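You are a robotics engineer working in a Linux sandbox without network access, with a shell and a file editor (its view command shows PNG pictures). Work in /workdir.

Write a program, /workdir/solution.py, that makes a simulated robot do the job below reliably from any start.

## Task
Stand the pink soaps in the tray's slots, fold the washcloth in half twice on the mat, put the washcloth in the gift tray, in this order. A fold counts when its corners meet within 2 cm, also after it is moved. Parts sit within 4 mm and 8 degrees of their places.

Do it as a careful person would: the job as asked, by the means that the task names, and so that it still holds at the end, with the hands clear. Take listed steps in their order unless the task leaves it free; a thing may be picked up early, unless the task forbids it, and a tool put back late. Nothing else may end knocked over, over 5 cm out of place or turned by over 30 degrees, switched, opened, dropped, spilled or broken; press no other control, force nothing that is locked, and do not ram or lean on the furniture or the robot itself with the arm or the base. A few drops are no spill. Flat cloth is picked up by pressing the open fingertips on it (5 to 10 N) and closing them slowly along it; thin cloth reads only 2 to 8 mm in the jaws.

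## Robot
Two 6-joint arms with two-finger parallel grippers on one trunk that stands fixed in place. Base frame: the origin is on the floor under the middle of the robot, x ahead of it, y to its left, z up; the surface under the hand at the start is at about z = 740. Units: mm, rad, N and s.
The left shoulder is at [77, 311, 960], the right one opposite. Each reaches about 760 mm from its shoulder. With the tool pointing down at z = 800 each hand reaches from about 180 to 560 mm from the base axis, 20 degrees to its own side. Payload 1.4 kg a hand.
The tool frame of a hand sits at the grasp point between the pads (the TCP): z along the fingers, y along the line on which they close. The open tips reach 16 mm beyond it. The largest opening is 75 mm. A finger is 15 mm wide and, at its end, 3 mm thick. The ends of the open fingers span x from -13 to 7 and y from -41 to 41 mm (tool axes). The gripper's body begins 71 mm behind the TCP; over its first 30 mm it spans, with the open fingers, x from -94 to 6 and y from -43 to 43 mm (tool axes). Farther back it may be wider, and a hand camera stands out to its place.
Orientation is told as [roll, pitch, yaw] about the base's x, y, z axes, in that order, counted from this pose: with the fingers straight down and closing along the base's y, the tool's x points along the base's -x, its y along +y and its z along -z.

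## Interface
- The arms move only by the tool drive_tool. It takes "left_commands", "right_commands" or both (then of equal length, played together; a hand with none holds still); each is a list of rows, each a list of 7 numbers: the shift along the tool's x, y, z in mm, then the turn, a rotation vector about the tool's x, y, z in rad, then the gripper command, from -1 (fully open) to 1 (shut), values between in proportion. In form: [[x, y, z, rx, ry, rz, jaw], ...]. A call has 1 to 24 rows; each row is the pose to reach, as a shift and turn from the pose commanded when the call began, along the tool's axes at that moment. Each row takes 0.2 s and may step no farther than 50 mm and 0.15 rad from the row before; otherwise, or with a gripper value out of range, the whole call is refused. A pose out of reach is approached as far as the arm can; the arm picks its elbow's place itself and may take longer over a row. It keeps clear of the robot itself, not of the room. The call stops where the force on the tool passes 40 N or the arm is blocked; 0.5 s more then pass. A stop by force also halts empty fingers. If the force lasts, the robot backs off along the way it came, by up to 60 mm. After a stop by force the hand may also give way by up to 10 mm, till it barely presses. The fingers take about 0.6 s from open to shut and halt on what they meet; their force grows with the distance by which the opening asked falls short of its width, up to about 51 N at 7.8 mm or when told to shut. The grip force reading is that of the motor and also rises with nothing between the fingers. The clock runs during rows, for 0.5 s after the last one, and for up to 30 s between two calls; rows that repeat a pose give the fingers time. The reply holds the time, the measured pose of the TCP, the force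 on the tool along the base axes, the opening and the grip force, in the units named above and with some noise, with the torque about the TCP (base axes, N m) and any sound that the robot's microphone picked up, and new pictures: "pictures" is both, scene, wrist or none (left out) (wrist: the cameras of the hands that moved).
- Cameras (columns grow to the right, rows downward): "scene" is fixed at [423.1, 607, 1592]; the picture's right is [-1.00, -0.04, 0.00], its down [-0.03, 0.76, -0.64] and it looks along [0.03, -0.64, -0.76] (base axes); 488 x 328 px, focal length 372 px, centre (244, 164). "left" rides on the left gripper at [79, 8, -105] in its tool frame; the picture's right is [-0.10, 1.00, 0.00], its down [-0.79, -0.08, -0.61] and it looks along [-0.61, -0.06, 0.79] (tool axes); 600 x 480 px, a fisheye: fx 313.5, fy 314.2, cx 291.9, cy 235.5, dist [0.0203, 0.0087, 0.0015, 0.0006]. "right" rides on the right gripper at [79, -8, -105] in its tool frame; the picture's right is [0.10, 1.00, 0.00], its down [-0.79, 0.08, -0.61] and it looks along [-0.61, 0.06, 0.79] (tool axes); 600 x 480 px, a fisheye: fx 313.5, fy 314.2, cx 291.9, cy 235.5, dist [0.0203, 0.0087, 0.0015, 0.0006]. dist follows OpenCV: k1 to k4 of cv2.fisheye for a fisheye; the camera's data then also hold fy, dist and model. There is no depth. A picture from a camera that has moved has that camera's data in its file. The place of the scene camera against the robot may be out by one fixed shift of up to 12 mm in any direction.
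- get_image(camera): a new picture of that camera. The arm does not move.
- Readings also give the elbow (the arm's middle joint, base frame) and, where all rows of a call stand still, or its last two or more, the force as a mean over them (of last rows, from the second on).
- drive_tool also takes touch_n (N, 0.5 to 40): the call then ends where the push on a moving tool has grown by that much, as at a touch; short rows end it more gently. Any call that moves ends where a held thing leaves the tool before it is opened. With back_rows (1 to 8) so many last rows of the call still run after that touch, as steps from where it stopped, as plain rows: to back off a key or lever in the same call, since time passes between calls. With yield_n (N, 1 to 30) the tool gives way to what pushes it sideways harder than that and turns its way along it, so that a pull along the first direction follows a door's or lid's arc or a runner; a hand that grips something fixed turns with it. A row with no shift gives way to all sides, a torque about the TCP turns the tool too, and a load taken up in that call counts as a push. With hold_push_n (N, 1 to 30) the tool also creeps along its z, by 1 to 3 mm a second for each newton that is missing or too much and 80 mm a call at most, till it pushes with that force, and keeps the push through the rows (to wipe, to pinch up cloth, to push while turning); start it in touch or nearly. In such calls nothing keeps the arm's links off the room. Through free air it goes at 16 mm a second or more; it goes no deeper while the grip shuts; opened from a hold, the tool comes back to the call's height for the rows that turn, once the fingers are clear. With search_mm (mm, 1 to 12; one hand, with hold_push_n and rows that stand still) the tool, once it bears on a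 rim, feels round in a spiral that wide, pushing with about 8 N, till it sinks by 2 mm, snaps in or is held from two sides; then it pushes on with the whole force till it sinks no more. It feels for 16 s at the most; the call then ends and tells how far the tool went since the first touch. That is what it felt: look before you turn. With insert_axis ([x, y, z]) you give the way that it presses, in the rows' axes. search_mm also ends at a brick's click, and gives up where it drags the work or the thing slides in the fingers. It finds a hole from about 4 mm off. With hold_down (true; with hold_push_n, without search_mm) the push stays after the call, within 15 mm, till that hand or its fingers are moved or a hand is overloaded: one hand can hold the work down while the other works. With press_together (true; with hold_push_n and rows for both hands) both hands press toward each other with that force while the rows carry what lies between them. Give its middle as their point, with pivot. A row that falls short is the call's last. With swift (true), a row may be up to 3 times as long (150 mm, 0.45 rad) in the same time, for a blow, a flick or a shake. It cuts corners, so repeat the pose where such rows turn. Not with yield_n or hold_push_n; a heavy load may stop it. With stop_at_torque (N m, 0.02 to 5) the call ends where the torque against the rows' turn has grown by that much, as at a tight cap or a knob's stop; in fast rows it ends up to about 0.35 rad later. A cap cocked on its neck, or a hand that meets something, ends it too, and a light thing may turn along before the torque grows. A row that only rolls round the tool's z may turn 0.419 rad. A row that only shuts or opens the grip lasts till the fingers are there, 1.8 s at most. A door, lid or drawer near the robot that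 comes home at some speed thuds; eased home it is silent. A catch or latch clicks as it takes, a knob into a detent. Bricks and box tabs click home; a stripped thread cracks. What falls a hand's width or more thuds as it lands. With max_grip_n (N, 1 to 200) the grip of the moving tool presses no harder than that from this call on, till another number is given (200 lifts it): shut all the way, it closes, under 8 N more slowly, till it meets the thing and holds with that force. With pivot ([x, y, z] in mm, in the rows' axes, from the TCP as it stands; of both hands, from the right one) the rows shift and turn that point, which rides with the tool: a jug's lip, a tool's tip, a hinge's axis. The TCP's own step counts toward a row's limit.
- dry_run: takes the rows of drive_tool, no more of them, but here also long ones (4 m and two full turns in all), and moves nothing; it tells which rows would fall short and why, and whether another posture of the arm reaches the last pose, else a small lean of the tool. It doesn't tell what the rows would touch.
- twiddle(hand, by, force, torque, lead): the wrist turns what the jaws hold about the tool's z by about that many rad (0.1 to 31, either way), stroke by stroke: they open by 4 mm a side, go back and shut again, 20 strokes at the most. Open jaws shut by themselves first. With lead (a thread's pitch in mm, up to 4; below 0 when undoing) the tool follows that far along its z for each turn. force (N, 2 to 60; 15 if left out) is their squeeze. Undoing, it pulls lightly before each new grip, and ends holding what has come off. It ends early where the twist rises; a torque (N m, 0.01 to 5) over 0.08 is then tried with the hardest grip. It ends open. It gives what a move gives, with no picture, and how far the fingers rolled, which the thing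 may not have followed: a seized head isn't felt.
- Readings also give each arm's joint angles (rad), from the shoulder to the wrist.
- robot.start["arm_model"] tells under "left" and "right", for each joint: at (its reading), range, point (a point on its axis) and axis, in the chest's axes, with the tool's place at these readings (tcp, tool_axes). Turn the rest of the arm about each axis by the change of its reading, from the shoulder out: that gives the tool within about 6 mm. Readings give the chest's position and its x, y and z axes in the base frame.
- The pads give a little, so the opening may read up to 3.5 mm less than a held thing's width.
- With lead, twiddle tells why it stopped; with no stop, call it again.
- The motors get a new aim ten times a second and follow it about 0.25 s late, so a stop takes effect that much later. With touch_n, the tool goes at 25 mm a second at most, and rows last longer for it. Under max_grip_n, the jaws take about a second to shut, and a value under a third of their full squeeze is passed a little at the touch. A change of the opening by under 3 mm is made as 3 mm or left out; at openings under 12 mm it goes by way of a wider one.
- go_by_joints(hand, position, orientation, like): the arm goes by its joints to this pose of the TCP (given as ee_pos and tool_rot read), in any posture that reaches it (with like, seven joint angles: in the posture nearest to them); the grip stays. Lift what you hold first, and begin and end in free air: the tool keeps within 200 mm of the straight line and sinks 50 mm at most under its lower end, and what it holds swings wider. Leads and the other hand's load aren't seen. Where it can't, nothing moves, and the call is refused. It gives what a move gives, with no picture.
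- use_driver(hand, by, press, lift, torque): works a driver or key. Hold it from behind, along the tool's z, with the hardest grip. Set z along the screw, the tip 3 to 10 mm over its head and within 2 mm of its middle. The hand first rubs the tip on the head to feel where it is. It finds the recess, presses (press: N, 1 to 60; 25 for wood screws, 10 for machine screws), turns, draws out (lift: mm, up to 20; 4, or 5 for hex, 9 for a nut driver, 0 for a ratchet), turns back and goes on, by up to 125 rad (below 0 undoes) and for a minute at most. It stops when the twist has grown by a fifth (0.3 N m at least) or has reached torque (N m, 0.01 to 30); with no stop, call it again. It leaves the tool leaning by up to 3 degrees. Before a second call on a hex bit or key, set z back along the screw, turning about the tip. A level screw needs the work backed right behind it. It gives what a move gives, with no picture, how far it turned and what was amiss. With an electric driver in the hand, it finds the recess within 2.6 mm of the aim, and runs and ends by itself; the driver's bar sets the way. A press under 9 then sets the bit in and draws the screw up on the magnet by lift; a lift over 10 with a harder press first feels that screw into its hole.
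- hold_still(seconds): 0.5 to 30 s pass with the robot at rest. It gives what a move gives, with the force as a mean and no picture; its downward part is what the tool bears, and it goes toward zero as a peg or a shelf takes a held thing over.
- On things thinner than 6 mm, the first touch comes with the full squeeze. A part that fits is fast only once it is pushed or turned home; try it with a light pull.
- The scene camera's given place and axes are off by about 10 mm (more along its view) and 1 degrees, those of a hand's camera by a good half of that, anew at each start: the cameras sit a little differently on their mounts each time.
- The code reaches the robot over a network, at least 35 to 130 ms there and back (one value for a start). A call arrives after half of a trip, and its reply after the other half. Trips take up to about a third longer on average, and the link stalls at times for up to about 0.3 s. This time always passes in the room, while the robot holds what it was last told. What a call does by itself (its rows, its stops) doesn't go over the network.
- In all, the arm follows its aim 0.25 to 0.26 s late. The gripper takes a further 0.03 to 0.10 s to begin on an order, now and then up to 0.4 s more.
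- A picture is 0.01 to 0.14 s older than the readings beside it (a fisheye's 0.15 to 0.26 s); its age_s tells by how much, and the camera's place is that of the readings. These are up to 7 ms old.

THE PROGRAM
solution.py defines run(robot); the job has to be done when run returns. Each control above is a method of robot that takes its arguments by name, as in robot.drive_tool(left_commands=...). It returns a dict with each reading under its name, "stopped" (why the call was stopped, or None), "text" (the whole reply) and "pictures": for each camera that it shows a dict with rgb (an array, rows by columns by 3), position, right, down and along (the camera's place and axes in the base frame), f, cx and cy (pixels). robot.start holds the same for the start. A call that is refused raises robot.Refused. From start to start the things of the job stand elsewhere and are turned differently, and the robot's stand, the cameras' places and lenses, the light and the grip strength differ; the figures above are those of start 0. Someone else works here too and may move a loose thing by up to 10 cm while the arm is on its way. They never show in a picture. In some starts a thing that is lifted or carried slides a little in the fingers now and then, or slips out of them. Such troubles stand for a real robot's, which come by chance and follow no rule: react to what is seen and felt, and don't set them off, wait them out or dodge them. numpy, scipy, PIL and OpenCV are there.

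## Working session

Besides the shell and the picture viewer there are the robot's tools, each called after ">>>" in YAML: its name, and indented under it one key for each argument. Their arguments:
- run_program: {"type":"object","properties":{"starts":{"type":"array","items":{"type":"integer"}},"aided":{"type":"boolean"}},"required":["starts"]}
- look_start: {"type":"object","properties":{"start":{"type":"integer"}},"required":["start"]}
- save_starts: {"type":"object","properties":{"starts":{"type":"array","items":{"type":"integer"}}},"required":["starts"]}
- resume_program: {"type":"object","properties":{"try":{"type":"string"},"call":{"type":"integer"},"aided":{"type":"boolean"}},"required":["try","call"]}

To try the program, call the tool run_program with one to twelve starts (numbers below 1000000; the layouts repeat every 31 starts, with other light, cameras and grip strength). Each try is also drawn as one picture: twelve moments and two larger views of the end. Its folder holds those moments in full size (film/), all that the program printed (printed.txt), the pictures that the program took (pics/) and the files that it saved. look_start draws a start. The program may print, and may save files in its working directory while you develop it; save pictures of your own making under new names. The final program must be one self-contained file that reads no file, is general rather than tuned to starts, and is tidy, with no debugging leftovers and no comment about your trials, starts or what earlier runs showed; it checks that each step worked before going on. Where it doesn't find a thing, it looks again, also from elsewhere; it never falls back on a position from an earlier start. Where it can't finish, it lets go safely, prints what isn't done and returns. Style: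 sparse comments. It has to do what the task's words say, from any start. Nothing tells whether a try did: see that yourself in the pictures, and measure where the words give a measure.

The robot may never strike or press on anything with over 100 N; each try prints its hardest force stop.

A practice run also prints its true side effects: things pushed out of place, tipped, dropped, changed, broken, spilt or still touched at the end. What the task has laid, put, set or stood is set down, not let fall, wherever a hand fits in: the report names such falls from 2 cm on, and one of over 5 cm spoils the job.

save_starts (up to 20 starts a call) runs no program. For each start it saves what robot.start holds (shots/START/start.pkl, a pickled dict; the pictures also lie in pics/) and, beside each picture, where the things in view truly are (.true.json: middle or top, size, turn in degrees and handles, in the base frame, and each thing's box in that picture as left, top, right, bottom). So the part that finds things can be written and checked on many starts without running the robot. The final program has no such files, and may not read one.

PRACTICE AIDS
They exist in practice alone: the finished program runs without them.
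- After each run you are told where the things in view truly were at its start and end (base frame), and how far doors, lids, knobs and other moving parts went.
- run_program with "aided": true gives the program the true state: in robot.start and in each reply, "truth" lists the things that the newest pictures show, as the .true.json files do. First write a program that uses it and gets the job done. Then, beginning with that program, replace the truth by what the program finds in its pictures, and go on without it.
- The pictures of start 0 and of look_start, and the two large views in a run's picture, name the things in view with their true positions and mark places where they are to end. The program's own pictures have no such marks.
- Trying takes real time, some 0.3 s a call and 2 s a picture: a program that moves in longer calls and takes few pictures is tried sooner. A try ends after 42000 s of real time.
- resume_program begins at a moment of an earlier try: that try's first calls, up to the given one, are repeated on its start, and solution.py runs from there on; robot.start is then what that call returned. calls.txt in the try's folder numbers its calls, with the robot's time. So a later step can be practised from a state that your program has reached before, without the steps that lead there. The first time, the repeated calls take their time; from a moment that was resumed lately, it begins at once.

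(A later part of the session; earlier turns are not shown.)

```bash
cd /workdir && cat src/g_cloth.py src/h_main.py; cat exp/e25.py; cat dev/hooks.py
```

```text
# ---------------------------------------------------------------- the cloth

class Washcloth:
    """Spreads the washcloth, folds it twice and lays it in the tray."""

    def __init__(self, rig, soaps):
        self.rig, self.soaps = rig, soaps
        self.random = np.random.default_rng(0)
        self.folds, self.frame, self.stowed = 0, None, False
        self.last_held, self.spreads = np.full((1, 2), np.inf), 0

    def run(self):
        for _ in range(24):
            try:
                if self.advance():
                    return
            except Surprise as surprise:
                note('SURPRISE', surprise)  #dev
        raise Trouble("the washcloth could not be folded neatly")

    def advance(self):
        """Look at the cloth and do the next thing that it needs; True if it needs nothing more."""
        _T['frame'] = self.frame  #dev
        near = None if self.frame is None else self.frame[:2]
        outline = self.look(near, (190, 150, 105)[self.folds], (self.bed_z() if self.stowed else MAT_Z) + 3 + self.folds * LAYER / 2)
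        if self.folds == 2:
            frame, off = outline.folded_frame(self.frame, QUARTER, [0, 1])
            if self.stowed:
                return True
            if np.abs(off).max() < 25:
                self.stow(frame, outline)
                return False
        if self.folds == 1:
            frame, off = outline.folded_frame(self.frame, HALF, [0])
            if np.abs(off).max() < 25:
                self.fold_again(moved(frame, across=(off[1] - off[3]) / 2), outline)
                return False
        self.folds, self.stowed = 0, False
        flat = None if self.frame is None else outline.flat_frame(self.frame)
        plan = None if flat is None else self.plan_first_fold(*flat)
        if plan:
            _T['frame'] = plan[1][4:8]; note('FOLD 1', plan[1][8], cloth_truth(self.rig))  #dev
            self.handle(EDGE_GRIP, plan[2], outline)
            self.folds, self.frame = 1, moved(plan[1][:4], hand=plan[1][8])
        else:
            self.spread(outline)
        return False

    def spread(self, outline):
        """Lay the cloth out by two corners; where no two promise well, draw it out by one."""
        corners = [(place, inward, doubt + (norm(self.last_held - place).min() < 70)) for place, inward, doubt in outline.corners()
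                   if to_local(self.rig.mat, at_height(place, MAT_Z))[0] > BENCH_FRONT + 4]
        pairs = sorted(((a[2] + b[2], [a, b]) for a, b in itertools.combinations(corners, 2) if 110 < norm(a[0] - b[0]) < 295), key=lambda pair: pair[0])
        plans, (frames, costs) = [], self.flat_places()
        for doubt, pair in pairs[:5]:
            if doubt < 5 and not any(cost < doubt for cost, _ in plans):
                plan = self.plan_spreading(pair, outline, frames, costs - costs[0])
                plans += [(doubt + 0.3 * plan[0], plan)] if plan else []
        if plans:
            plan = min(plans, key=lambda plan: plan[0])[1]
        else:
            plan = next(filter(None, (self.plan_dragging(corner, outline, frames[0, :2], 200) for corner in sorted(corners, key=lambda corner: corner[2]))), None)
        if plan is None:
            raise Surprise("the washcloth has no corner that a hand can take")
        note('SPREAD' if plans else 'DRAG', [r[0, :2] for r in plan[2].values()])  #dev
        self.handle(CORNER_GRIP, plan[2], outline)
        self.frame, self.last_held = plan[1][:4], np.array([rows[-1, :2] for rows in plan[2].values()])

    def fold_again(self, half, outline):
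        plan = self.plan_second_fold(half)
        if plan is None:
            self.folds = 0
            raise Surprise("the folded washcloth is out of reach")
        _T['frame'] = half; note('FOLD 2', cloth_truth(self.rig))  #dev
        self.handle(END_GRIP, plan[2], outline, 40)
        self.folds, self.frame = 2, moved(half, across=-CLOTH_HALF / 2)

    def stow(self, quarter, outline):
        self.soaps.inspect_tray()
        plan = self.plan_into_tray(quarter)
        if plan is None:
            self.folds = 0
            raise Surprise("the folded washcloth can't be brought to the tray")
        _T['frame'] = quarter; note('STOW', cloth_truth(self.rig))  #dev
        self.handle(STACK_GRIP, plan[2], outline, 50)
        self.stowed, self.frame = True, plan[1]

    def things(self):
        tray = self.soaps.tray
        walls = [((x, 0), (3, TRAY_HALF[1])) for x in (-127, 59)] + [((0, y), (TRAY_HALF[0], 3)) for y in (-101, 101)] + [((93, 0), (37, TRAY_HALF[1]))]
        boxes = [Box(compose(tray, (np.array([*middle, TRAY_HEIGHT / 2]), np.eye(3))), [*half, TRAY_HEIGHT / 2]) for middle, half in walls]
        return boxes + self.soaps.heaps[1:] + [Box(slot_pose(tray, i), SOAP_HALF) for i in self.soaps.filled]

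    def look(self, near, radius, z):
        """The cloth's outline; it is sought within a radius of a place, then wherever it seems to be."""
        rig = self.rig
        for attempt in range(4):
            if near is None or attempt == 2:
                rig.park(*rig.arms)
                near = Outline([rig.scene_view()], rig.mat[0], z).centre
            arm = min(rig.arms, key=lambda arm: norm(near - arm_base(arm.side)[:2]) - 60 * (arm is rig.right))
            rig.park(rig.other(arm))
            views = rig.look(arm, at_height(near, z), 170 + radius, 3, radius)
            outline = Outline(views, near, z)
            keep_views('cloth', views, near, z, truth('washcloth'), rig.mat, self.soaps.tray)  #dev
            note('look', arm.name, outline.centre, int(outline.area), outline.whole, np.array([c[2] for c in outline.corners()][:5]), cloth_truth(rig))  #dev
            snap_outline(outline, views)  #dev
            if outline.whole:
                break
            near, radius = outline.centre, min(radius + 40, 220)
        return outline

    def places(self, half, elbow_room, reach):
        """Frames on and about the mat in which a rectangle has room; how cramped it is in each, and how far off the mat."""
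        rig, span = self.rig, np.arange(-reach, reach + 1, 20)
        x, y, turn = np.array(list(itertools.product(span, span, np.arange(24) * np.pi / 12))).T
        frames = np.c_[to_world(rig.mat, np.c_[x, y, 0 * x])[:, :2], turn + heading(rig.mat[1][:, 0]), np.ones(len(x))]
        x, y, _ = np.moveaxis(to_local(rig.mat, placed(frames, rim(half, 300, 0)[0])[..., :3]), -1, 0)
        off_mat = np.maximum(np.maximum(np.abs(x), np.abs(y)) - MAT_HALF, 0).max(-1)
        points = placed(frames, np.vstack([rim(half + elbow_room, 30, 0)[0], np.zeros(4)]), MAT_Z + 8)[..., :3]
        gaps = [thing.gap(points).min(-1) for thing in [tray_box(self.soaps.tray)] + self.soaps.heaps[1:]]
        room = np.min(gaps + [x.min(-1) - BENCH_FRONT + 5, y.min(-1) - BENCH_RIGHT], axis=0)
        return frames[room > 5], np.maximum(25 - room[room > 5], 0) / 12, off_mat[room > 5]

    def flat_places(self):
        """The best frames to lay the cloth out in for the first fold, and their costs."""
        frames, cramped, off_mat = self.places(FLAT, np.array([15, 20]), 160)
        frames, costs = cheapest(1200, frames, cramped + off_mat / 50)
        frames, costs = np.vstack([frames, moved(frames, hand=-1)]), np.tile(costs, 2)
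        return cheapest(300, frames, costs + joint_cost([first_fold(arm, frames, frames) for arm in self.rig.arms]))

    def plan_spreading(self, corners, outline, frames, costs):
        """Lay the cloth out by two corners in one of some frames."""
        def tasks(flat, order):
            pair = corners[::order]
            hand = np.sign(wrap(heading(outline.centre - pair[1][0]) - heading(pair[0][0] - pair[1][0])))
            return [spreading(arm, corner, flat, hand) for arm, corner in zip(self.rig.arms, pair)]

        options, totals = [], []
        for order in (1, -1):
            edge = heading(order * (corners[0][0] - corners[1][0]))
            swing = np.abs(wrap(edge - frames[:, 2] - frames[:, 3] * np.pi / 2))
            options.append(np.c_[frames, np.full(len(frames), order)])
            totals.append(costs + joint_cost(tasks(frames, order)) + np.where(swing < 2, 0.2 * swing, np.inf))
        return best_plan(self.rig, np.vstack(options), np.concatenate(totals), lambda o: tasks(o[:4], int(o[4])), self.things())

    def plan_dragging(self, corner, outline, goal, lift):
        """Draw the cloth by one corner till it lies about a goal."""
        frames, cramped, _ = self.places(np.array([150, 90]), 15, 160)
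        away = np.abs(wrap(frames[:, 2] - heading(corner[0] - outline.centre)))
        frames, costs = cheapest(300, frames, cramped + norm(frames[:, :2] - goal) / 40 + 0.6 * away + self.random.uniform(0, 0.5, len(frames)))
        options = np.vstack([np.c_[frames, np.full(len(frames), i)] for i in (0, 1)])
        costs = np.concatenate([costs + dragging(arm, corner, frames, lift).cost() for arm in self.rig.arms])
        return best_plan(self.rig, options, costs, lambda o: [dragging(self.rig.arms[int(o[4])], corner, o[:4], lift)], self.things())

    def beds(self, hand):
        """The frames in which the folded cloth fits into the tray."""
        tray = self.soaps.tray
        centre = to_world(tray, [BED_X, 0, 0])[:2]
        askew = np.tile([0, -0.12, 0.12], 4)
        turns = heading(tray[1][:, 0]) + np.repeat(np.arange(4), 3) * np.pi / 2 + askew
        return np.array([[*centre, turn, hand] for turn in turns]), 4 * np.abs(askew)

    def bed_z(self):
        return self.soaps.tray[0][2] + TRAY_FLOOR

    def finishing_costs(self, halves):
        """What it costs to make the second fold in these frames with each arm, and to put the cloth in the tray."""
        rig, costs = self.rig, np.zeros(len(halves))
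        for hand in (-1, 1):
            some = halves[:, 3] == hand
            if some.any():
                beds, askew = self.beds(hand)
                quarters = moved(halves[some], across=-CLOTH_HALF / 2)
                costs[some] = (into_tray(rig.right, quarters[:, None], beds, self.bed_z()).cost() + askew).min(-1)
        return np.array([costs + second_fold(arm, halves).cost() for arm in rig.arms])

    def plan_first_fold(self, middle, width):
        """The options are the frame to lay the cloth in, the one to take it in and the end to carry afterwards."""
        def tasks(half, flat, end):
            return [first_fold(arm, flat, half, width, end) for arm in self.rig.arms]

        frames, cramped, off_mat = self.places(HALF, np.array([10, 32]), 120)
        frames, costs = cheapest(900, frames, cramped + off_mat / 20 + norm(frames[:, :2] - middle[:2]) / 300)
        finish = {hand: self.finishing_costs(moved(frames, hand=hand)).min(0) for hand in (1, -1)}
        options, totals = [], []
        for turn, hand in itertools.product((0, np.pi), (1, -1)):
            flat, halves = moved(middle, turn=turn, hand=hand * middle[3]), moved(frames, hand=hand)
            swing = np.abs(wrap(halves[:, 2] - flat[2]))
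            cost = costs + joint_cost(tasks(halves, flat, 0)) + np.where(swing < 1, 0.5 * swing, np.inf)
            for end in (1, -1):
                options.append(np.c_[halves, np.tile([*flat, end], (len(halves), 1))])
                totals.append(cost + finish[hand * end])
        return best_plan(self.rig, np.vstack(options), np.concatenate(totals), lambda o: tasks(o[:4], o[4:8], o[8]), self.things())

    def plan_second_fold(self, half):
        return best_plan(self.rig, self.rig.arms, self.finishing_costs(half[None]).ravel(), lambda arm: [second_fold(arm, half)], self.things())

    def plan_into_tray(self, quarter):
        arm = self.rig.right
        beds, askew = self.beds(quarter[3])
        costs = into_tray(arm, quarter, beds, self.bed_z()).cost() + askew
        return best_plan(self.rig, beds, costs, lambda bed: [into_tray(arm, quarter, bed, self.bed_z())], self.things())

    def take(self, grip, routes, outline):
        """Press the open fingers on the cloth at the start of their routes and shut them."""
        rig, arms = self.rig, list(routes)
        offsets = {arm: np.zeros(3) for arm in arms}

        def poses(width, height=0.0):
            return {arm: shifted(fingers_at(grip.opened(routes[arm][0], width)), offsets[arm] + height * UP) for arm in arms}

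        rig.park(*[arm for arm in rig.arms if arm not in routes])
        rig.swing({arm: arm.joints(pose) for arm, pose in poses(grip.opening, 70).items()}, {arm: grip.opening for arm in arms})
        if outline and not all(outline.agrees_with(rig.view(arm)) for arm in arms):
            raise Surprise("the washcloth is no longer where it was")
        for attempt in range(3):
            rig.settle(poses(grip.opening, 10 + LAYER * grip.layers), grip.tolerance)
            rig.follow({arm: [pose] for arm, pose in poses(grip.opening, 2).items()}, 12)
            low = {arm: arm.tip for arm in arms}  #dev
            rig.stay(arms, 2, pushes={arm: -grip.force * UP for arm in arms}, max_grip_n=200)
            slides = {arm: at_height(arm.tip - to_world(pose, FINGERTIP) + offsets[arm], 0) for arm, pose in poses(grip.opening).items()}
            note('pressed', *[(slides[arm][:2], (arm.tip - low[arm]), arm.force[2]) for arm in arms])  #dev
            if attempt == 2 or max(map(norm, slides.values())) < grip.tolerance:
                break
            rig.follow({arm: [pose] for arm, pose in poses(grip.opening, 8 + LAYER * grip.layers).items()}, 12, pushes={arm: np.zeros(3) for arm in arms})
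            offsets = {arm: offsets[arm] - (0.9, 0.6)[attempt] * slides[arm] for arm in arms}
        widths = [*np.linspace(grip.opening, 14, 4)[1:], 0, 0]
        inward = {arm: -at_height(direction(grip.outward(routes[arm][0])), 0) for arm in arms}
        paths = {arm: [arm.joints(shifted(poses(width)[arm], share * grip.drift * inward[arm]), arm.way[0]) for width, share in zip(widths, (0.6, 1, 1, 1, 1))] for arm in arms}
        if not rig.play(paths, {arm: widths for arm in arms}, {arm: [grip.force * (grip.drag * inward[arm] - UP)] * len(widths) for arm in arms}):
            rig.stay(arms, 3, {arm: [0] * 3 for arm in arms}, {arm: -0.5 * grip.force * UP for arm in arms})
        note('shut', *[(arm.width, arm.tip - poses(0)[arm][0] + offsets[arm] - arm.pose[1] @ FINGERTIP) for arm in arms], cloth_truth(rig))  #dev
        if min(arm.width for arm in arms) < 1.8:
            self.let_go(arms, grip.opening)
            raise Surprise("the fingers missed the washcloth")

    def lead(self, routes, step=20.0):
        """Follow the routes to their ends, whether or not the cloth keeps up."""
        rig = self.rig
        rig.stay(list(routes), 1, pushes={arm: np.zeros(3) for arm in routes})
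        ahead = {arm: in_between(rows, 3)[1:] for arm, rows in routes.items()}
        for _ in range(4):
            if rig.follow({arm: zip(*fingers_at(rows)) for arm, rows in ahead.items()}, step):
                break
            reached = np.argmin(sum(norm(rows[:, :3] - arm.tip) for arm, rows in ahead.items()))
            ahead = {arm: rows[min(reached + 1, len(rows) - 1):] for arm, rows in ahead.items()}
        note('led', *[(arm.width, arm.tip - routes[arm][-1, :3]) for arm in routes], cloth_truth(rig))  #dev

    def let_go(self, arms, opening):
        rig = self.rig
        rig.stay(arms, 3, {arm: [opening] * 3 for arm in arms}, {arm: np.zeros(3) for arm in arms})
        rig.follow({arm: [shifted(arm.target, 70 * UP)] for arm in arms})

    def handle(self, grip, routes, outline, opening=45):
        self.take(grip, routes, outline)
        self.lead(routes)
        self.let_go(list(routes), opening)


# ---------------------------------------------------------------- the job

def run(robot):
    rig = Rig(robot)
    soaps = Soaps(rig)
    cloth = Washcloth(rig, soaps)
    try:
        Survey(rig).run()
        soaps.run()
        note('SOAPS DONE')  #dev
        cloth.run()
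        note('CLOTH DONE', cloth_truth(rig))  #dev
        rig.park(*rig.arms)
        print("Done.")
    except (Trouble, robot.Refused) as trouble:
        note('TROUBLE', trouble)  #dev
        print("Not done:", trouble)
FRAME=[453.14,-0.63,0.01,1]
def stroke(w,arm,half,y0,y1,force,x=-25,opening=40):
    rig=w.rig; g=Grip(opening,force,0.0,2,3)
    stops=placed(half,[(x,y0,10,0),(x,y1,10,0)])
    rows=plan_tasks(rig,[Task(arm,g,stops[:1],stops[1:])],w.things())[1][arm]
    rig.park(rig.other(arm)); rig.swing({arm:arm.joints(fingers_at(raised(rows[0],60)))},{arm:opening})
    rig.settle({arm:fingers_at(raised(rows[0],14))},3)
    rig.follow({arm:[fingers_at(rows[0])]},12); rig.stay([arm],2,pushes={arm:-force*UP}); t0=arm.tip
    note('down',arm.force,t0[2]-MAT_Z,cloth_truth(rig))
    rig.follow({arm:[fingers_at(rows[1])]},6)
    note('stroked',arm.tip-t0,arm.force,cloth_truth(rig))
    rig.follow({arm:[shifted(arm.pose,60*UP)]},12,pushes={arm:np.zeros(3)}); note('lifted',cloth_truth(rig))
def run(robot):
    rig,w=resumed(robot)
    half=np.array([453.5,0,0.01,1]); _T['frame']=half; note('HALF',cloth_truth(rig))
    END_GRIP.tolerance=8; arm=rig.left
    stroke(w,rig.right,half,-100,-118,2.0)
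    stroke(w,rig.right,half,-100,-118,4.0)
    for drag,drift in ((0.45,0),(0.45,10)):
        END_GRIP.drag,END_GRIP.drift=drag,drift
        rows=plan_tasks(rig,[second_fold(arm,half)],w.things())[1]
        w.take(END_GRIP,rows,None)
        if drift: w.lead(rows)
        w.let_go([arm],62); note('DONE',drag,drift,cloth_truth(rig)); shot(rig,'end',('scene','right'))
import pickle, os, time
np.set_printoptions(precision=2,suppress=True,linewidth=220)
_T={'t':0.0,'n':0,'k':0}
def note(*a):
    s=' '.join(f'{x:.2f}' if isinstance(x,(float,np.floating)) else str(x) for x in a)
    if '/runs/' in os.getcwd():
        with open('log.txt','a') as f: f.write(f"[{_T['n']} {_T['t']:.0f}s] {s}\n")
    else: print(s)
def keep(name,obj):
    if '/runs/' in os.getcwd():
        _T['k']+=1
        with open(f"k{_T['k']:03d}_{name}.pkl",'wb') as f: pickle.dump(obj,f)
def bgr(view): return np.clip(view.rgb[:,:,::-1]*190/view.level,0,255).astype(np.uint8)
def show_fit(fit,k=2,crop=False):
    out=[]
    for v in dict.fromkeys(m[0] for m in fit.marks):
        im=cv2.resize(bgr(v),None,fx=k,fy=k,interpolation=cv2.INTER_CUBIC)
        for m in fit.marks:
            if m[0] is not v: continue
            for a,b,f in zip(*m[1:]):
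                if np.abs(a).max()>2000: continue
                cv2.circle(im,tuple(np.int32((a*k+(k-1)/2)*8)),7,(0,255,0) if f else (255,80,0),-1,cv2.LINE_AA,3)
                if f: cv2.circle(im,tuple(np.int32((b*k+(k-1)/2)*8)),5,(0,0,255),-1,cv2.LINE_AA,3)
        if crop:
            P=np.vstack([m[1] for m in fit.marks if m[0] is v]); c=np.int32((P.min(0)+P.max(0))/2*k); r=int(crop*k)
            c=np.clip(c,0,im.shape[1::-1]); im=np.pad(im,((r,r),(r,r),(0,0)))[c[1]:c[1]+2*r,c[0]:c[0]+2*r]
        out.append(im)
    return out
def snap(name,im):
    if '/runs/' in os.getcwd():
        _T['k']+=1; cv2.imwrite(f"d{_T['k']:03d}_{name}.jpg",im,[cv2.IMWRITE_JPEG_QUALITY,88])
def calibrated(robot):
    rig=Rig(robot); key='/workdir/ck/cal_%s.pkl'%('_'.join('%.1f'%v for v in rig.scene_pose[0]))
    if os.path.exists(key):
        d=pickle.load(open(key,'rb'))
        for a in rig.arms: a.__dict__.update(d[a.name])
        rig.scene_pose,rig.scene_white,mat=d['scene']; rig.mat=mat
        for a in rig.arms:
            if robot.start[a.name+'_gripper_force']>15: a.jaw=0
        if robot.start['time_s']<1: rig.stay(rig.arms,2,{a:75 for a in rig.arms}); rig.park(*rig.arms)
    else:
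        Survey(rig).run(); mat=rig.mat
        d={a.name:{k:getattr(a,k) for k in ('errors','white','hidden','tips','mounts')} for a in rig.arms}; d['scene']=(rig.scene_pose,rig.scene_white,mat)
        pickle.dump(d,open(key,'wb'))
    return rig,mat
def truth(name,key=None):
    return [t for t in (_T.get('truth') or []) if t['name']==name and (key is None or key in t)]
def shot(rig,tag,cams=('scene','left','right')):
    ims=[]
    for c in cams[::-1]:
        im=rig.picture(c)['rgb'][:,:,::-1]
        if c=='scene': im=cv2.resize(im[40:,90:400],None,fx=480/288,fy=480/288,interpolation=cv2.INTER_CUBIC)[:480]
        else: im=im[:400,60:540]; im=np.pad(im,((0,80),(0,0),(0,0)))
        ims.append(np.clip(im*(200/np.percentile(im,90)),0,255).astype(np.uint8))
    im=np.ascontiguousarray(np.hstack(ims[::-1])); cv2.putText(im,tag,(5,20),0,0.7,(0,0,255),2); snap(tag,im)
    t=truth('washcloth')
    note(tag,*[(a.name[0],np.round(a.pose[0]).astype(int).tolist(),round(a.width,1),np.round(a.force).astype(int).tolist()) for a in rig.arms],*([np.int32(t[0]['own_corners']).tolist(),t[0].get('lies_open'),t[0].get('top_z')] if t else []))
def snap_fit(tag,fit,crop=False,k=2):
    if _T.get('fits'):
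        ims=show_fit(fit,k,crop); h=max(i.shape[0] for i in ims); im=np.hstack([np.pad(i,((0,h-i.shape[0]),(0,0),(0,0))) for i in ims])
        cv2.putText(im,'%s %d/%d'%(tag,fit.support,fit.in_sight),(5,20),0,0.6,(0,0,255),2); snap(tag,im); _T.setdefault('ims',[]).append(im)
def keep_views(tag,views,*more): keep(tag,([v.source for v in views],*more))
def show_pose(p): return np.r_[p[0],np.degrees(heading(p[1][:,0]))]
def diff(a,b): return np.r_[to_local(b,a[0]),np.degrees(rotvec(b[1].T@a[1]))]
_MATS=[[x,y,0] for x in (388,438,488) for y in (-90,-40,10)]+[[423,-338,0],[387,-303,0]]
def true_corners(rig,fresh=True):
    if not _T.get('truth'): return None
    if fresh: rig.picture('scene')
    t=truth('washcloth')
    if not t: return None
    off=at_height(rig.mat[0]-min(_MATS,key=lambda p:norm(p-at_height(rig.mat[0],0))),0)
    return np.array(t[0]['own_corners'])+off
def cloth_truth(rig):
    C=true_corners(rig)
    if C is None: return ''
    fr=_T.get('frame')
    if fr is not None:
        D=C[:,:2]-fr[:2]; u=direction(fr[2]); C=np.c_[D@u,fr[3]*(D@(u[::-1]*[-1,1])),C[:,2]]
    return 'C '+' '.join('(%.0f,%.0f,%.0f)'%(c[0],c[1],c[2]-MAT_Z) for c in C)+' span %.0f'%max(norm((a-b)[:2]) for a in C for b in C)
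def outline_picture(o,views):
    pts=o.grid.points(o.z); ims=[]
    for v in views:
        im=np.ascontiguousarray(v.look_up(bgr(v),pts))
        cv2.polylines(im,[np.int32((o.contour-o.grid.origin)/o.grid.step)[:,::-1]],True,(255,0,0),1)
        for p,h,d in o.corners():
            a=np.int32((p-o.grid.origin)/o.grid.step)[::-1]; cv2.circle(im,tuple(map(int,a)),4,(0,0,255),1)
        im=np.ascontiguousarray(im[::-1,::-1])
        for p,h,d in o.corners():
            a=np.array(o.grid.shape)[::-1]-np.int32((p-o.grid.origin)/o.grid.step)[::-1]; cv2.putText(im,'%.1f'%d,(int(a[0])+5,int(a[1])),0,0.5,(0,0,255),1)
        ims.append(im[66:-66,66:-66])
    return np.hstack(ims)
def snap_outline(o,views): snap('outline',outline_picture(o,views))
def resumed(robot):
    rig,mat=calibrated(robot); soaps=Soaps(rig); key='/workdir/ck/tray_%s.pkl'%('_'.join('%.1f'%v for v in rig.scene_pose[0]))
    if os.path.exists(key): soaps.tray,soaps.filled,soaps.heaps=pickle.load(open(key,'rb'))
    else:
        import json,re
        S=int(re.search(r'start(\d+)',os.getcwd()).group(1))%31
        t=[x for c in ('scene','right','left') for x in json.load(open(f'/workdir/shots/{S}/pics/000_{c}.true.json'))['things'] if x['name']=='gift tray' and 'centre' in x][0]
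        turn=[v for k,v in t.items() if 'turn' in k or 'yaw' in k][0]
        soaps.tray=(np.array(t.get('centre',t.get('top')),float),rot_z(np.radians(turn))); soaps.filled=[0,1,2,3]
        soaps.take_stock(); pickle.dump((soaps.tray,soaps.filled,[h.__dict__|{'grid':h.grid.__dict__} for h in soaps.heaps]),open(key,'wb'))
    for i,h in enumerate(soaps.heaps):
        if isinstance(h,dict):
            g=Grid.__new__(Grid); g.__dict__.update(h['grid']); soaps.heaps[i]=Heap(g,h['mask'],h['top'])
    return rig,Washcloth(rig,soaps)
```

```bash
cd /workdir && cat src/c_robot.py
```

```text
# ---------------------------------------------------------------- the arms

JOINT_LAG = np.array([3.7, 12.0, 5.5, 4.0, 4.5, 5.5]) * 1e-3
JOINT_STIFFNESS = np.array([80, 80, 80, 15, 10, 10]) * 1e3
OPEN_TIPS = np.array([[5.7, -39.0, 13.5], [5.7, 39.0, 13.5]])
FINGERTIP = np.array([0.0, 0.0, FINGER_REACH])
# An arm's errors: shift and turn of its base, joint offsets, shift and turn of its camera, play of its first joint.
ERROR_SIGMAS = np.r_[12, 6, 4, [0.012] * 3, 0.01, 0.02, 0.02, 0.05, 0.015, 0.04, [6] * 3, [0.009] * 3, 0.003]
# A finger's section at its tip and at its root: z, its ends in x, its thickness.
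FINGER_SECTIONS = np.array([[FINGER_REACH, -8, 7, 3], [-68, -70, 7, 16]])
HAND_BALLS = np.array([[x, y, -82, 16] for x in (-82, -44, -6) for y in (-38, 0, 38)]
                      + [[-44, 0, -118, 36], [-44, 0, -160, 36]]
                      + [[x, 0, -122, 10] for x in (15, 35, 55)] + [[88, 0, -118, 22]], float)
MOUNTING_PLATE = Box((np.array([45.0, 0.0, 863.0]), np.eye(3)), [115, 385, 32])
LINE_OF_SIGHT = unit([-0.33, 0.0, 0.94])


def pose_of(vector):
    return vector[:3], rot(vector[3:6])


def finger_points(opening, count=8):
    """Points along the edges of the two fingers."""
    z, back, front, thick = np.linspace(*FINGER_SECTIONS, count).T
    return np.array([np.c_[np.concatenate([back, front] * 2), sign * (opening / 2 + np.r_[0 * z, 0 * z, thick, thick]), np.tile(z, 4)]
                     for sign in (-1, 1)])


class Arm:
    """One arm. Joint angles are as the motors read them, poses are where the hand truly is.

    The joints are soft, so the command (aim) leads the wanted angles (goal) by what friction holds
    back (way), by a learnt correction (trim) and by what it takes to press on something (push).
    """

    def __init__(self, name, start):
        self.name, self.side = name, SIDE[name]
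        self.errors = np.zeros(len(ERROR_SIGMAS))
        self.way = np.zeros(6)
        self.white = self.hidden = self.tips = None
        self.load = np.zeros((0, 3))
        self.mounts = []
        self.read(start)
        self.restart()
        self.jaw = self.width

    def read(self, reply):
        q = np.delete(reply[self.name + "_joint angles"], 2)
        roll, pitch, yaw = reply[self.name + "_tool_rot"]
        (p, R), points, axes = chain(self.side, q)
        miss = np.r_[reply[self.name + "_ee_pos"] - p, rotvec(rot_z(yaw) @ rot_y(pitch) @ rot_x(roll) @ TOOL_DOWN @ R.T)]
        weight = np.repeat([1 / 0.1, 1 / 0.0015], 3)
        J = np.vstack([np.cross(axes, p - points).T, axes.T]) * weight[:, None]
        self.q = q + np.linalg.solve(J.T @ J + np.eye(6) / 0.0008 ** 2, J.T @ (miss * weight))
        self.width = reply[self.name + "_width"]
        self.force = np.array(reply.get(self.name + "_mean force", reply[self.name + "_force"]), float)

    def restart(self):
        """After a stop the robot's command is where the hand has got to."""
        self.goal, self.aim = self.q, chain(self.side, self.q)[0]
        self.trim, self.push, self.checks = np.zeros(6), np.zeros(3), 0

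    def check_aim(self):
        """In free air the readings tell where the command must be."""
        told = chain(self.side, self.q + JOINT_LAG * self.way)[0]
        self.checks = self.checks + 1 if norm(told[0] - self.aim[0]) < 20 else 0
        self.aim = blend(self.aim, told, max(1 / (self.checks + 1), 0.15))

    def base_error(self):
        shift, turn = pose_of(self.errors)
        return arm_base(self.side) + shift - turn @ arm_base(self.side), turn

    def offsets(self, way):
        return self.errors[6:12] + np.r_[self.errors[18] * way, np.zeros(5)]

    def pose_at(self, q, way=0.0):
        return compose(self.base_error(), chain(self.side, q + self.offsets(way))[0])

    @property
    def pose(self):
        return self.pose_at(self.q, self.way[0])

    @property
    def target(self):
        return self.pose_at(self.goal, self.way[0])

    @property
    def tip(self):
        return to_world(self.pose, FINGERTIP)

    def joints(self, pose, way=0.0):
        return solve_joints(self.side, compose(inverse(self.base_error()), pose)) - self.offsets(way)

    def margin(self, pose):
        return joint_margin(self.joints(pose))

    def body(self, q, opening=None, load=None):
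        """Balls that cover the arm, the hand, its camera and its load: centres and radii."""
        tool, joints, axes = chain(self.side, q + self.offsets(0))
        ends = np.moveaxis(joints, -2, 0)
        links = [a + t * (b - a) for a, b, n in zip(ends[1:], ends[2:], (3, 6, 2)) for t in np.linspace(0, 1, n + 1)[1:]]
        links.append(ends[4] + 52 * self.side * axes[..., 4, :])
        fingers = finger_points(self.width if opening is None else opening).reshape(-1, 3)
        hand = np.vstack([HAND_BALLS[:, :3], fingers, self.load if load is None else load])
        centres = np.concatenate([np.stack(links, -2), carried(tool, hand)], -2)
        radii = np.r_[[45] * 3, [38] * 9, HAND_BALLS[:, 3], np.zeros(len(hand) - len(HAND_BALLS))]
        return to_world(self.base_error(), centres), radii

    def mount(self):
        shifts, turns = zip(*self.mounts)
        return np.mean(shifts, axis=0), rot(np.mean([rotvec(R @ turns[0].T) for R in turns], axis=0)) @ turns[0]

    def eye(self):
        """The camera's pose in the tool's frame."""
        return compose(self.mount(), pose_of(self.errors[12:18]))

    def camera_pose(self, given, q, way):
        on_tool = compose(inverse(chain(self.side, q)[0]), given)
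        return compose(self.pose_at(q, way), compose(on_tool, pose_of(self.errors[12:18])))

    def error_twists(self, camera, q, way, about):
        """How a point that rides with the camera moves with each of the arm's errors."""
        _, points, axes = chain(self.side, q + self.offsets(way))
        joints = [twist(a, p, about) for a, p in zip(axes, points)]
        base = frame_twists((arm_base(self.side), np.eye(3)), about)
        return np.array(base + joints + frame_twists(camera, about) + [way * joints[0]]).T

    def lead_to(self, q, jaw, push):
        """The command that leads on to these joint angles: a pose and an opening."""
        self.way = np.clip(self.way + (q - self.goal) / 0.0015, -1, 1)
        self.goal, self.jaw, self.push = q, jaw, push
        tool, points, axes = chain(self.side, q)
        torque = np.cross(axes, to_world(tool, FINGERTIP) - points) @ push
        self.aim = chain(self.side, q + JOINT_LAG * self.way + self.trim + torque / JOINT_STIFFNESS)[0]
        return self.aim, jaw


def drive_row(origin, pose, opening):
    p, R = compose(inverse(origin), pose)
    return [*p, *rotvec(R), float(np.clip(1 - 2 * opening / FULL_OPENING, -1, 1))]


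def rows_needed(a, b):
    return int(max(norm(b[0] - a[0]) / 48, norm(rotvec(b[1] @ a[1].T)) / 0.125)) + 1


def pace(paths, step):
    """Resample joint paths of equal length into rows of at most step mm that ease in and out."""
    effort = 1e-6
    for arm, path in paths.items():
        p, R = chain(arm.side, path)[0]
        turn = np.maximum(np.linalg.norm(np.diff(R, axis=0), axis=(1, 2)) / np.sqrt(2), np.abs(np.diff(path, axis=0)).max(1))
        effort = np.maximum(effort, np.maximum(norm(np.diff(p, axis=0)) / step, turn / min(0.11, 0.006 * step)))
    done = np.r_[0, np.cumsum(effort)]
    speeds = np.ones(int(np.ceil(done[-1] + (1.0 if done[-1] > 0.5 else 0))))
    speeds[[0, -1]] = 0.5
    marks = np.cumsum(speeds) / speeds.sum() * done[-1]
    return {arm: np.array([np.interp(marks, done, joint) for joint in path.T]).T for arm, path in paths.items()}


class Rig:
    """The robot's two arms and three cameras, and what they have to keep clear of."""

    def __init__(self, robot):
        self.robot = robot
        self.left, self.right = self.arms = [Arm(name, robot.start) for name in SIDE]
        self.mat, self.looks = None, 0
        self.scene_pose = given_pose(self.picture("scene"))
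        self.scene_white = None
        for arm in self.arms:
            arm.mounts.append(compose(inverse(chain(arm.side, arm.q)[0]), given_pose(self.picture(arm.name))))

    def other(self, arm):
        return self.left if arm is self.right else self.right

    def room(self, body, things=(), floor=MAT_Z):
        """How far a body keeps from the walls, the robot's plate, a level floor and some things."""
        centres, radii = body
        gaps = [centres[..., 2] - floor] + [thing.gap(centres) for thing in (MOUNTING_PLATE, *things)]
        if self.mat is not None:
            local = to_local(self.mat, centres)
            gaps += [local[..., 1] - BENCH_RIGHT, BENCH_BACK - local[..., 0]]
        return (np.min(gaps, axis=0) - radii).min(-1)

    def gap(self, joints):
        """The room between the two arms at these joint angles; an arm that isn't named stays where it is."""
        (a, first), (b, second) = (arm.body(joints.get(arm, arm.q)) for arm in self.arms)
        some = (first > 0) | (np.arange(len(first)) % 8 == 3), (second > 0) | (np.arange(len(second)) % 8 == 3)
        apart = norm(a[..., some[0], None, :] - b[..., None, some[1], :])
        return (apart - np.maximum(first[some[0], None], 8) - np.maximum(second[some[1]], 8)).min((-1, -2))

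    def call(self, control, **arguments):
        reply = getattr(self.robot, control)(**arguments)
        _T['n'] += 1; _T['t'] = reply.get('time_s', _T['t']); _T['truth'] = reply.get('truth') or _T.get('truth')  #dev
        if reply['stopped'] or 'reach' in reply['text'] or 'sound' in reply['text'] or 'heard' in reply['text']: note('  !', [l for l in reply['text'].split('\n') if not l.startswith(('left_', 'right_', 'chest', 'time', 'left joints', 'right joints'))])  #dev
        if "left_ee_pos" in reply:
            for arm in self.arms:
                arm.read(reply)
        return reply

    def play(self, paths, jaws=None, pushes=None, **options):
        """Play rows of joint angles. Openings and pushes are given for each row, or reached evenly. False if stopped."""
        count = len(next(iter(paths.values())))
        stops = {}
        for arm, path in paths.items():
            jaw, push = (jaws or {}).get(arm, arm.jaw), np.asarray((pushes or {}).get(arm, arm.push), float)
            stops[arm] = [(arm.aim, arm.jaw), *map(arm.lead_to, path, jaw if np.ndim(jaw) else np.linspace(arm.jaw, jaw, count + 1)[1:],
                                                   push if push.ndim > 1 else np.linspace(arm.push, push, count + 1)[1:])]
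        splits = np.max([[rows_needed(a[0], b[0]) for a, b in zip(own, own[1:])] for own in stops.values()], axis=0)
        stops = {arm: own[:1] + [(blend(a[0], b[0], (k + 1) / n), b[1]) for a, b, n in zip(own, own[1:], splits) for k in range(n)]
                 for arm, own in stops.items()}
        for part in np.array_split(np.arange(splits.sum()), np.ceil(splits.sum() / 24)):
            commands = {arm.name + "_commands": [drive_row(own[part[0]][0], *own[i + 1]) for i in part] for arm, own in stops.items()}
            if self.call("drive_tool", **commands, **options)["stopped"]:
                for arm in paths:
                    arm.restart()
                return False
        return True

    def stay(self, arms, rows, jaws=None, pushes=None, **options):
        return self.play({arm: [arm.goal] * rows for arm in arms}, jaws, pushes, **options)

    def path_through(self, arm, poses):
        """Joint angles along straight lines from the hand's target through some poses."""
        stops = [arm.target] + list(poses)
        dense = [blend(a, b, t) for a, b in zip(stops, stops[1:]) for t in np.linspace(0, 1, 9)[1:]]
        path, way = [arm.goal], arm.way[0]
        for pose in dense:
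            way = np.clip(way + (arm.joints(pose, way)[0] - path[-1][0]) / 0.006, -1, 1)
            path.append(arm.joints(pose, way))
        if not joint_margin(np.array(path)).min() > -0.08:
            raise Trouble("a place is out of the %s arm's reach" % arm.name)

    def follow(self, routes, step=25.0, jaws=None, pushes=None, **options):
        """Move the hands in straight lines through lists of poses of equal length."""
        return self.play(pace({arm: self.path_through(arm, poses) for arm, poses in routes.items()}, step), jaws, pushes, **options)

    def settle(self, goals, tolerance=1.5, tries=3):
        """Come down onto poses, again and again from the same side, till the readings agree with them sideways."""
        for attempt in range(tries):
            paths = {}
            for arm, pose in goals.items():
                if attempt == 0 or self.miss(arm, pose) > tolerance:
                    q = arm.joints(pose, 1.0)
                    lift = arm.joints(shifted(pose, 14 * UP), 1.0) - q
                    back = np.where(np.nan_to_num(lift) > 0, 1, -1) * np.maximum(np.abs(np.nan_to_num(lift)), 0.014) * [0, 1, 1, 1, 1, 1] - [0.008, 0, 0, 0, 0, 0]
                    if attempt:
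                        arm.trim = np.clip(arm.trim + (q - arm.q) * (1.0 if attempt == 1 else 0.6), -0.04, 0.04)
                    start = pace({arm: np.array([arm.goal, q + back])}, 25.0)[arm]
                    paths[arm] = list(start) + [q + back * t for t in (1.0, 0.6, 0.25, 0.0)]
            if not paths:
                break
            count = max(map(len, paths.values()))
            self.play({arm: path[:1] * (count - len(path)) + path for arm, path in paths.items()})
            note('   settle', *[(np.r_[arm.pose[0] - pose[0], np.degrees(rotvec(arm.pose[1] @ pose[1].T))]) for arm, pose in goals.items()])  #dev

    def miss(self, arm, pose):
        return max(norm((arm.pose[0] - pose[0])[:2]), 60 * norm(rotvec(arm.pose[1] @ pose[1].T)))

    def swing(self, goals, jaws=None, floor=800.0):
        """Travel by the joints, bending the way till it clears the walls, the other arm and all that is lower than floor."""
        t = np.linspace(0, 1, 25)[:, None]
        paths = {arm: arm.goal + t * (q - arm.goal) for arm, q in goals.items()}
        bends = np.random.default_rng(0).normal(size=(400, 6)) * np.linspace(0, 0.55, 400)[:, None]
        for arm, straight in paths.items():
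            best = -np.inf
            for bend in bends:
                path = straight + np.sin(np.pi * t) * bend
                if joint_margin(path).min() >= min(0.0, joint_margin(straight).min()):
                    rooms = np.array([self.room(arm.body(path), floor=floor), self.gap({**paths, arm: path})])
                    wanted = np.minimum(np.minimum(rooms[:, :1] + 120 * t.T, rooms[:, -1:] + 120 * (1 - t.T)), 35)
                    if (rooms - wanted).min() > best:
                        best, chosen = (rooms - wanted).min(), path
                    if best > -3:
                        break
            if best < -3: note('  swing shortfall', arm.name, best)  #dev
            if best < -25:
                raise Trouble("the %s arm has no free way" % arm.name)
            paths[arm] = chosen
            arm.trim = np.zeros(6)
        if not self.play(pace(paths, 36.0), jaws, {arm: np.zeros(3) for arm in goals}):
            return False
        for arm in goals:
            arm.check_aim()
        return True

    def rest_joints(self, arm):
        yaw = 0.45 if arm is self.left else -0.1
        return solve_joints(arm.side, (arm_base(arm.side) + rot_z(yaw) @ [215, 0, 50], hand_turn(yaw, 0.15)))

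    def park(self, *arms):
        goals = {arm: self.rest_joints(arm) for arm in arms if np.abs(arm.q - self.rest_joints(arm)).max() > 0.1}
        if goals:
            self.swing(goals)

    def picture(self, camera):
        return self.call("get_image", camera=camera)["pictures"][camera]

    def view(self, arm):
        picture = self.picture(arm.name)
        pose = arm.camera_pose(given_pose(picture), arm.q, arm.way[0])
        view = View(picture, pose, arm.white, self.hidden_by_fingers(arm, picture))
        view.source = (picture, pose, arm.white, self.hidden_by_fingers(arm, picture))  #dev
        return view

    def look(self, arm, target, distance, count, radius=0.0):
        """Views from above of all within a radius of a point, at about that distance and from places well apart."""
        random = np.random.default_rng(self.looks)
        self.looks += 1
        yaw, lean, roll, reach, x, y = random.uniform([-np.pi, -0.4, -0.4, 0.8, -0.6, -0.6], [np.pi, 1.2, 0.4, 1.25, 0.6, 0.6], (6000, 6)).T
        R = hand_turn(yaw, lean) @ rot_x(roll)
        eye = target + radius * np.c_[x, y, 0 * x] - R @ LINE_OF_SIGHT * distance * reach[:, None]
        q = arm.joints((eye - R @ arm.eye()[0], R))
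        fine = joint_margin(q) > 0.1
        fine[fine] = (self.room(arm.body(q[fine], FULL_OPENING), floor=800) > 30) & (self.gap({arm: q[fine]}) > 40)
        ring = np.arange(12) * np.pi / 6
        rays = target + radius * np.c_[np.cos(ring), np.sin(ring), 0 * ring] - eye[fine, None]
        across, aside, ahead = np.moveaxis(unit(rays) @ R[fine], -1, 0)
        in_sight = (across < 0.03) & (np.abs(aside) < 0.62) & ((across > -0.5) | ((np.abs(aside) > 0.3) & (across > -0.62)))
        worth = in_sight * -unit(rays)[..., 2] * np.minimum(distance / norm(rays), 1) ** 0.5
        q, eye, seen, views = q[fine], eye[fine], np.zeros(len(ring)), []
        for _ in range(count if fine.any() else 0):
            apart = np.min([norm(eye - view.pose[0]) / distance for view in views] + [np.full(len(q), 0.6)], axis=0)
            need = 0.35 ** seen
            best = np.argmax(3 * worth @ need / need.sum() + (1 if radius else 2) * apart - 0.12 * norm(q - arm.q))
            self.swing({arm: q[best]}, {} if len(arm.load) else {arm: FULL_OPENING})
            seen += in_sight[best]
            views.append(self.view(arm))
        return views

    def hidden_by_fingers(self, arm, picture):
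        if arm.hidden is None:
            return None
        hidden = arm.hidden.astype(np.uint8)
        lens = View(picture, arm.eye(), arm.white)
        hidden[:int(lens.project([0, 0, -68])[1]) - 25] = 0
        for points in filter(len, [*finger_points(max(arm.width, 0)), arm.load]):
            cv2.fillConvexPoly(hidden, cv2.convexHull(np.int32(lens.project(points))), 1)
        return cv2.dilate(hidden, disc(3)) > 0

    def scene_view(self):
        picture = self.picture("scene")
        view = View(picture, self.scene_pose, self.scene_white, self.hidden_by_arms(View(picture, self.scene_pose, 0)))
        view.source = (picture, self.scene_pose, self.scene_white, view.open < 0.5)  #dev
        return view

    def hidden_by_arms(self, view):
        hidden = np.zeros(view.grey.shape, np.uint8)
        for arm in self.arms:
            for centre, radius in zip(*arm.body(arm.q)):
                depth = to_local(view.pose, centre)[2]
                if depth > 100:
                    cv2.circle(hidden, tuple(map(int, view.project(centre))), int((radius + 14) * view.focal[0] / depth), 1, -1)
        return hidden > 0


# ---------------------------------------------------------------- calibration

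class Survey:
    """Finds the arms' and cameras' errors, and the mat, from how the mat looks at various poses of the hands."""

    def __init__(self, rig):
        self.rig = rig
        self.sights = []
        self.mat = self.first_mat = None

    def run(self):
        rig = self.rig
        rig.stay(rig.arms, 2, {arm: FULL_OPENING for arm in rig.arms})
        rig.park(*rig.arms)
        rig.mat = self.mat = self.first_mat = self.locate_mat()
        for arm in rig.arms:
            self.tour(arm)
            rig.park(arm)
        self.align_scene()
        rig.mat = self.mat

    def locate_mat(self):
        rig = self.rig
        fit = find_mat(rig.scene_view())
        for arm, yaw in itertools.product(rig.arms, (0.6, 0.0)):
            if fit is None:
                turn = -arm.side * yaw
                rig.swing({arm: solve_joints(arm.side, (arm_base(arm.side) + rot_z(turn) @ [300, 0, 70], hand_turn(turn, 0.15)))})
                fit = find_mat(rig.view(arm))
                rig.park(arm)
        if fit is None:
            raise Trouble("the mat was not found")
        return at_height(fit.pose[0], MAT_Z), rot_z(heading(fit.pose[1][:, 0]))

    def outlooks(self, arm, count):
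        """Joint angles, as unlike as possible, at which the camera has the mat in sight; in the order of a short tour."""
        random = np.random.default_rng(0)
        options = []
        for _ in range(2500):
            yaw, lean, roll, height = random.uniform([-2, -0.35, -0.45, 885], [2, 0.75, 0.45, 1010])
            R = hand_turn(yaw - 0.6 * arm.side, lean) @ rot_x(roll)
            aim = R @ LINE_OF_SIGHT
            eye = self.mat[0] + [*random.uniform(-50, 50, 2), 0] - aim * (height + (R @ arm.eye()[0])[2] - MAT_Z) / -aim[2]
            pose = eye - R @ arm.eye()[0], R
            q = arm.joints(pose)
            if joint_margin(q) > 0.12 and aim[2] < -0.6 and eye[2] > 900 and pose[0][0] > 240 and abs(q[5]) < 1.5 and q[0] > -0.3:
                if self.rig.room(arm.body(q), floor=800) > 45 and self.rig.gap({arm: q}) > 50:
                    options.append(q)
        if len(options) < count:
            raise Trouble("the %s hand can't get a view of the mat" % arm.name)
        options = np.array(options)
        chosen = [options[norm(options - np.median(options, axis=0)).argmin()]]
        while len(chosen) < count:
            chosen.append(options[norm((options[:, None] - chosen) * [1.5, 1, 1, 1, 1.5, 0.6]).min(1).argmax()])
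        order, left = [chosen[0]], chosen[1:]
        while left:
            order.append(left.pop(int(np.argmin([np.abs(q - order[-1]).max() for q in left]))))
        return order

    def tour(self, arm):
        rig, shots = self.rig, []
        for q in self.outlooks(arm, 9):
            rig.swing({arm: q}, floor=830)
            picture = rig.picture(arm.name)
            shots.append((picture, arm.q, arm.way[0]))
            arm.mounts.append(compose(inverse(chain(arm.side, arm.q)[0]), given_pose(picture)))
        keep('tour_' + arm.name, shots)  #dev
        self.digest(arm, shots)

    def digest(self, arm, shots):
        views = [View(picture, given_pose(picture)) for picture, _, _ in shots]
        arm.white = np.median([view.white for view in views], axis=0)
        arm.tips, gripper = fingertips([view.grey / view.level for view in views])
        arm.hidden = cv2.dilate(gripper.astype(np.uint8), disc(2)) > 0
        arm.lens = views[0]
        for reaches in (None, (12, 8, 5, 3, 3)):
            self.sights = [sight for sight in self.sights if sight[0] is not arm]
            for picture, q, way in shots:
                view = View(picture, arm.camera_pose(given_pose(picture), q, way), arm.white, arm.hidden)
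                fit = find_mat(view) if reaches is None else Fit([view], mat_model, self.mat, [8, 8, 8, 0.03, 0.03, 0.03], reaches)
                if fit is not None and fit.support >= 70 and norm(fit.pose[0] - self.mat[0]) < 90:
                    self.sights.append((arm, given_pose(picture), q, way, compose(inverse(view.pose), fit.pose), fit.information))
                if reaches is None and sum(sight[0] is arm for sight in self.sights) >= 4:
                    break
            if sum(sight[0] is arm for sight in self.sights) < 4:
                raise Trouble("the %s hand's camera doesn't show the mat" % arm.name)
            self.solve()
        note(arm.name, 'errors', arm.errors[:3], np.degrees(arm.errors[3:12]), arm.errors[12:15], np.degrees(arm.errors[15:]), 'misfits', np.array(self.misfits), 'mat', self.mat[0], np.degrees(heading(self.mat[1][:, 0])))  #dev

    def solve(self):
        arms, size = self.rig.arms, len(ERROR_SIGMAS)
        prior = np.r_[ERROR_SIGMAS, ERROR_SIGMAS, 30, 30, 0.05] ** -2
        for iteration in range(10):
            drift = np.r_[arms[0].errors, arms[1].errors, (self.mat[0] - self.first_mat[0])[:2], rotvec(self.mat[1] @ self.first_mat[1].T)[2]]
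            H, b = np.diag(prior), prior * drift
            self.misfits = []  #dev
            for arm, given, q, way, relative, information in self.sights:
                camera = arm.camera_pose(given, q, way)
                centre, R = compose(camera, relative)
                miss = np.r_[centre - self.mat[0], rotvec(R @ self.mat[1].T)]
                miss[5] = wrap(miss[5], np.pi / 2)
                shake = np.array(frame_twists(camera, centre)).T * np.repeat([0.35, 0.0008], 3)
                W = np.linalg.inv(shake @ shake.T + 0.4 ** 2 * np.linalg.inv(information + np.diag(np.repeat([1e-4, 1.0], 3))))
                self.misfits.append(np.sqrt(miss @ W @ miss))  #dev
                W = W / (1 + miss @ W @ miss / (16 + 1e4 * 0.2 ** iteration))
                J = np.zeros((6, len(prior)))
                J[:, arms.index(arm) * size + np.arange(size)] = arm.error_twists(camera, q, way, centre)
                J[[0, 1, 5], [-3, -2, -1]] = -1
                H, b = H + J.T @ W @ J, b + J.T @ W @ miss
            for index, arm in enumerate(arms):
                if arm.tips is not None:
                    miss = self.tip_miss(arm, np.zeros(6))
                    J = np.zeros((4, len(prior)))
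                    J[:, index * size + np.arange(12, 18)] = np.array([self.tip_miss(arm, 1e-4 * e) - miss for e in np.eye(6)]).T / 1e-4
                    weight = 0.3 / (1 + miss @ miss / (25 + 1e4 * 0.2 ** iteration))
                    H, b = H + weight * J.T @ J, b + weight * J.T @ miss
            step = -np.linalg.solve(H, b)
            for index, arm in enumerate(arms):
                arm.errors = arm.errors + step[index * size:(index + 1) * size]
            self.mat = self.mat[0] + [*step[-3:-1], 0], rot_z(step[-1]) @ self.mat[1]

    def tip_miss(self, arm, change):
        arm.lens.pose = compose(arm.mount(), pose_of(arm.errors[12:18] + change))
        return (arm.lens.project(OPEN_TIPS) - arm.tips).ravel()

    def align_scene(self):
        view = self.rig.scene_view()
        fit = find_mat(view)
        self.rig.scene_white = view.white
        if fit is not None and norm(fit.pose[0] - self.mat[0]) < 90:
            self.rig.scene_pose = compose(self.mat, compose(inverse(fit.pose), view.pose))
```

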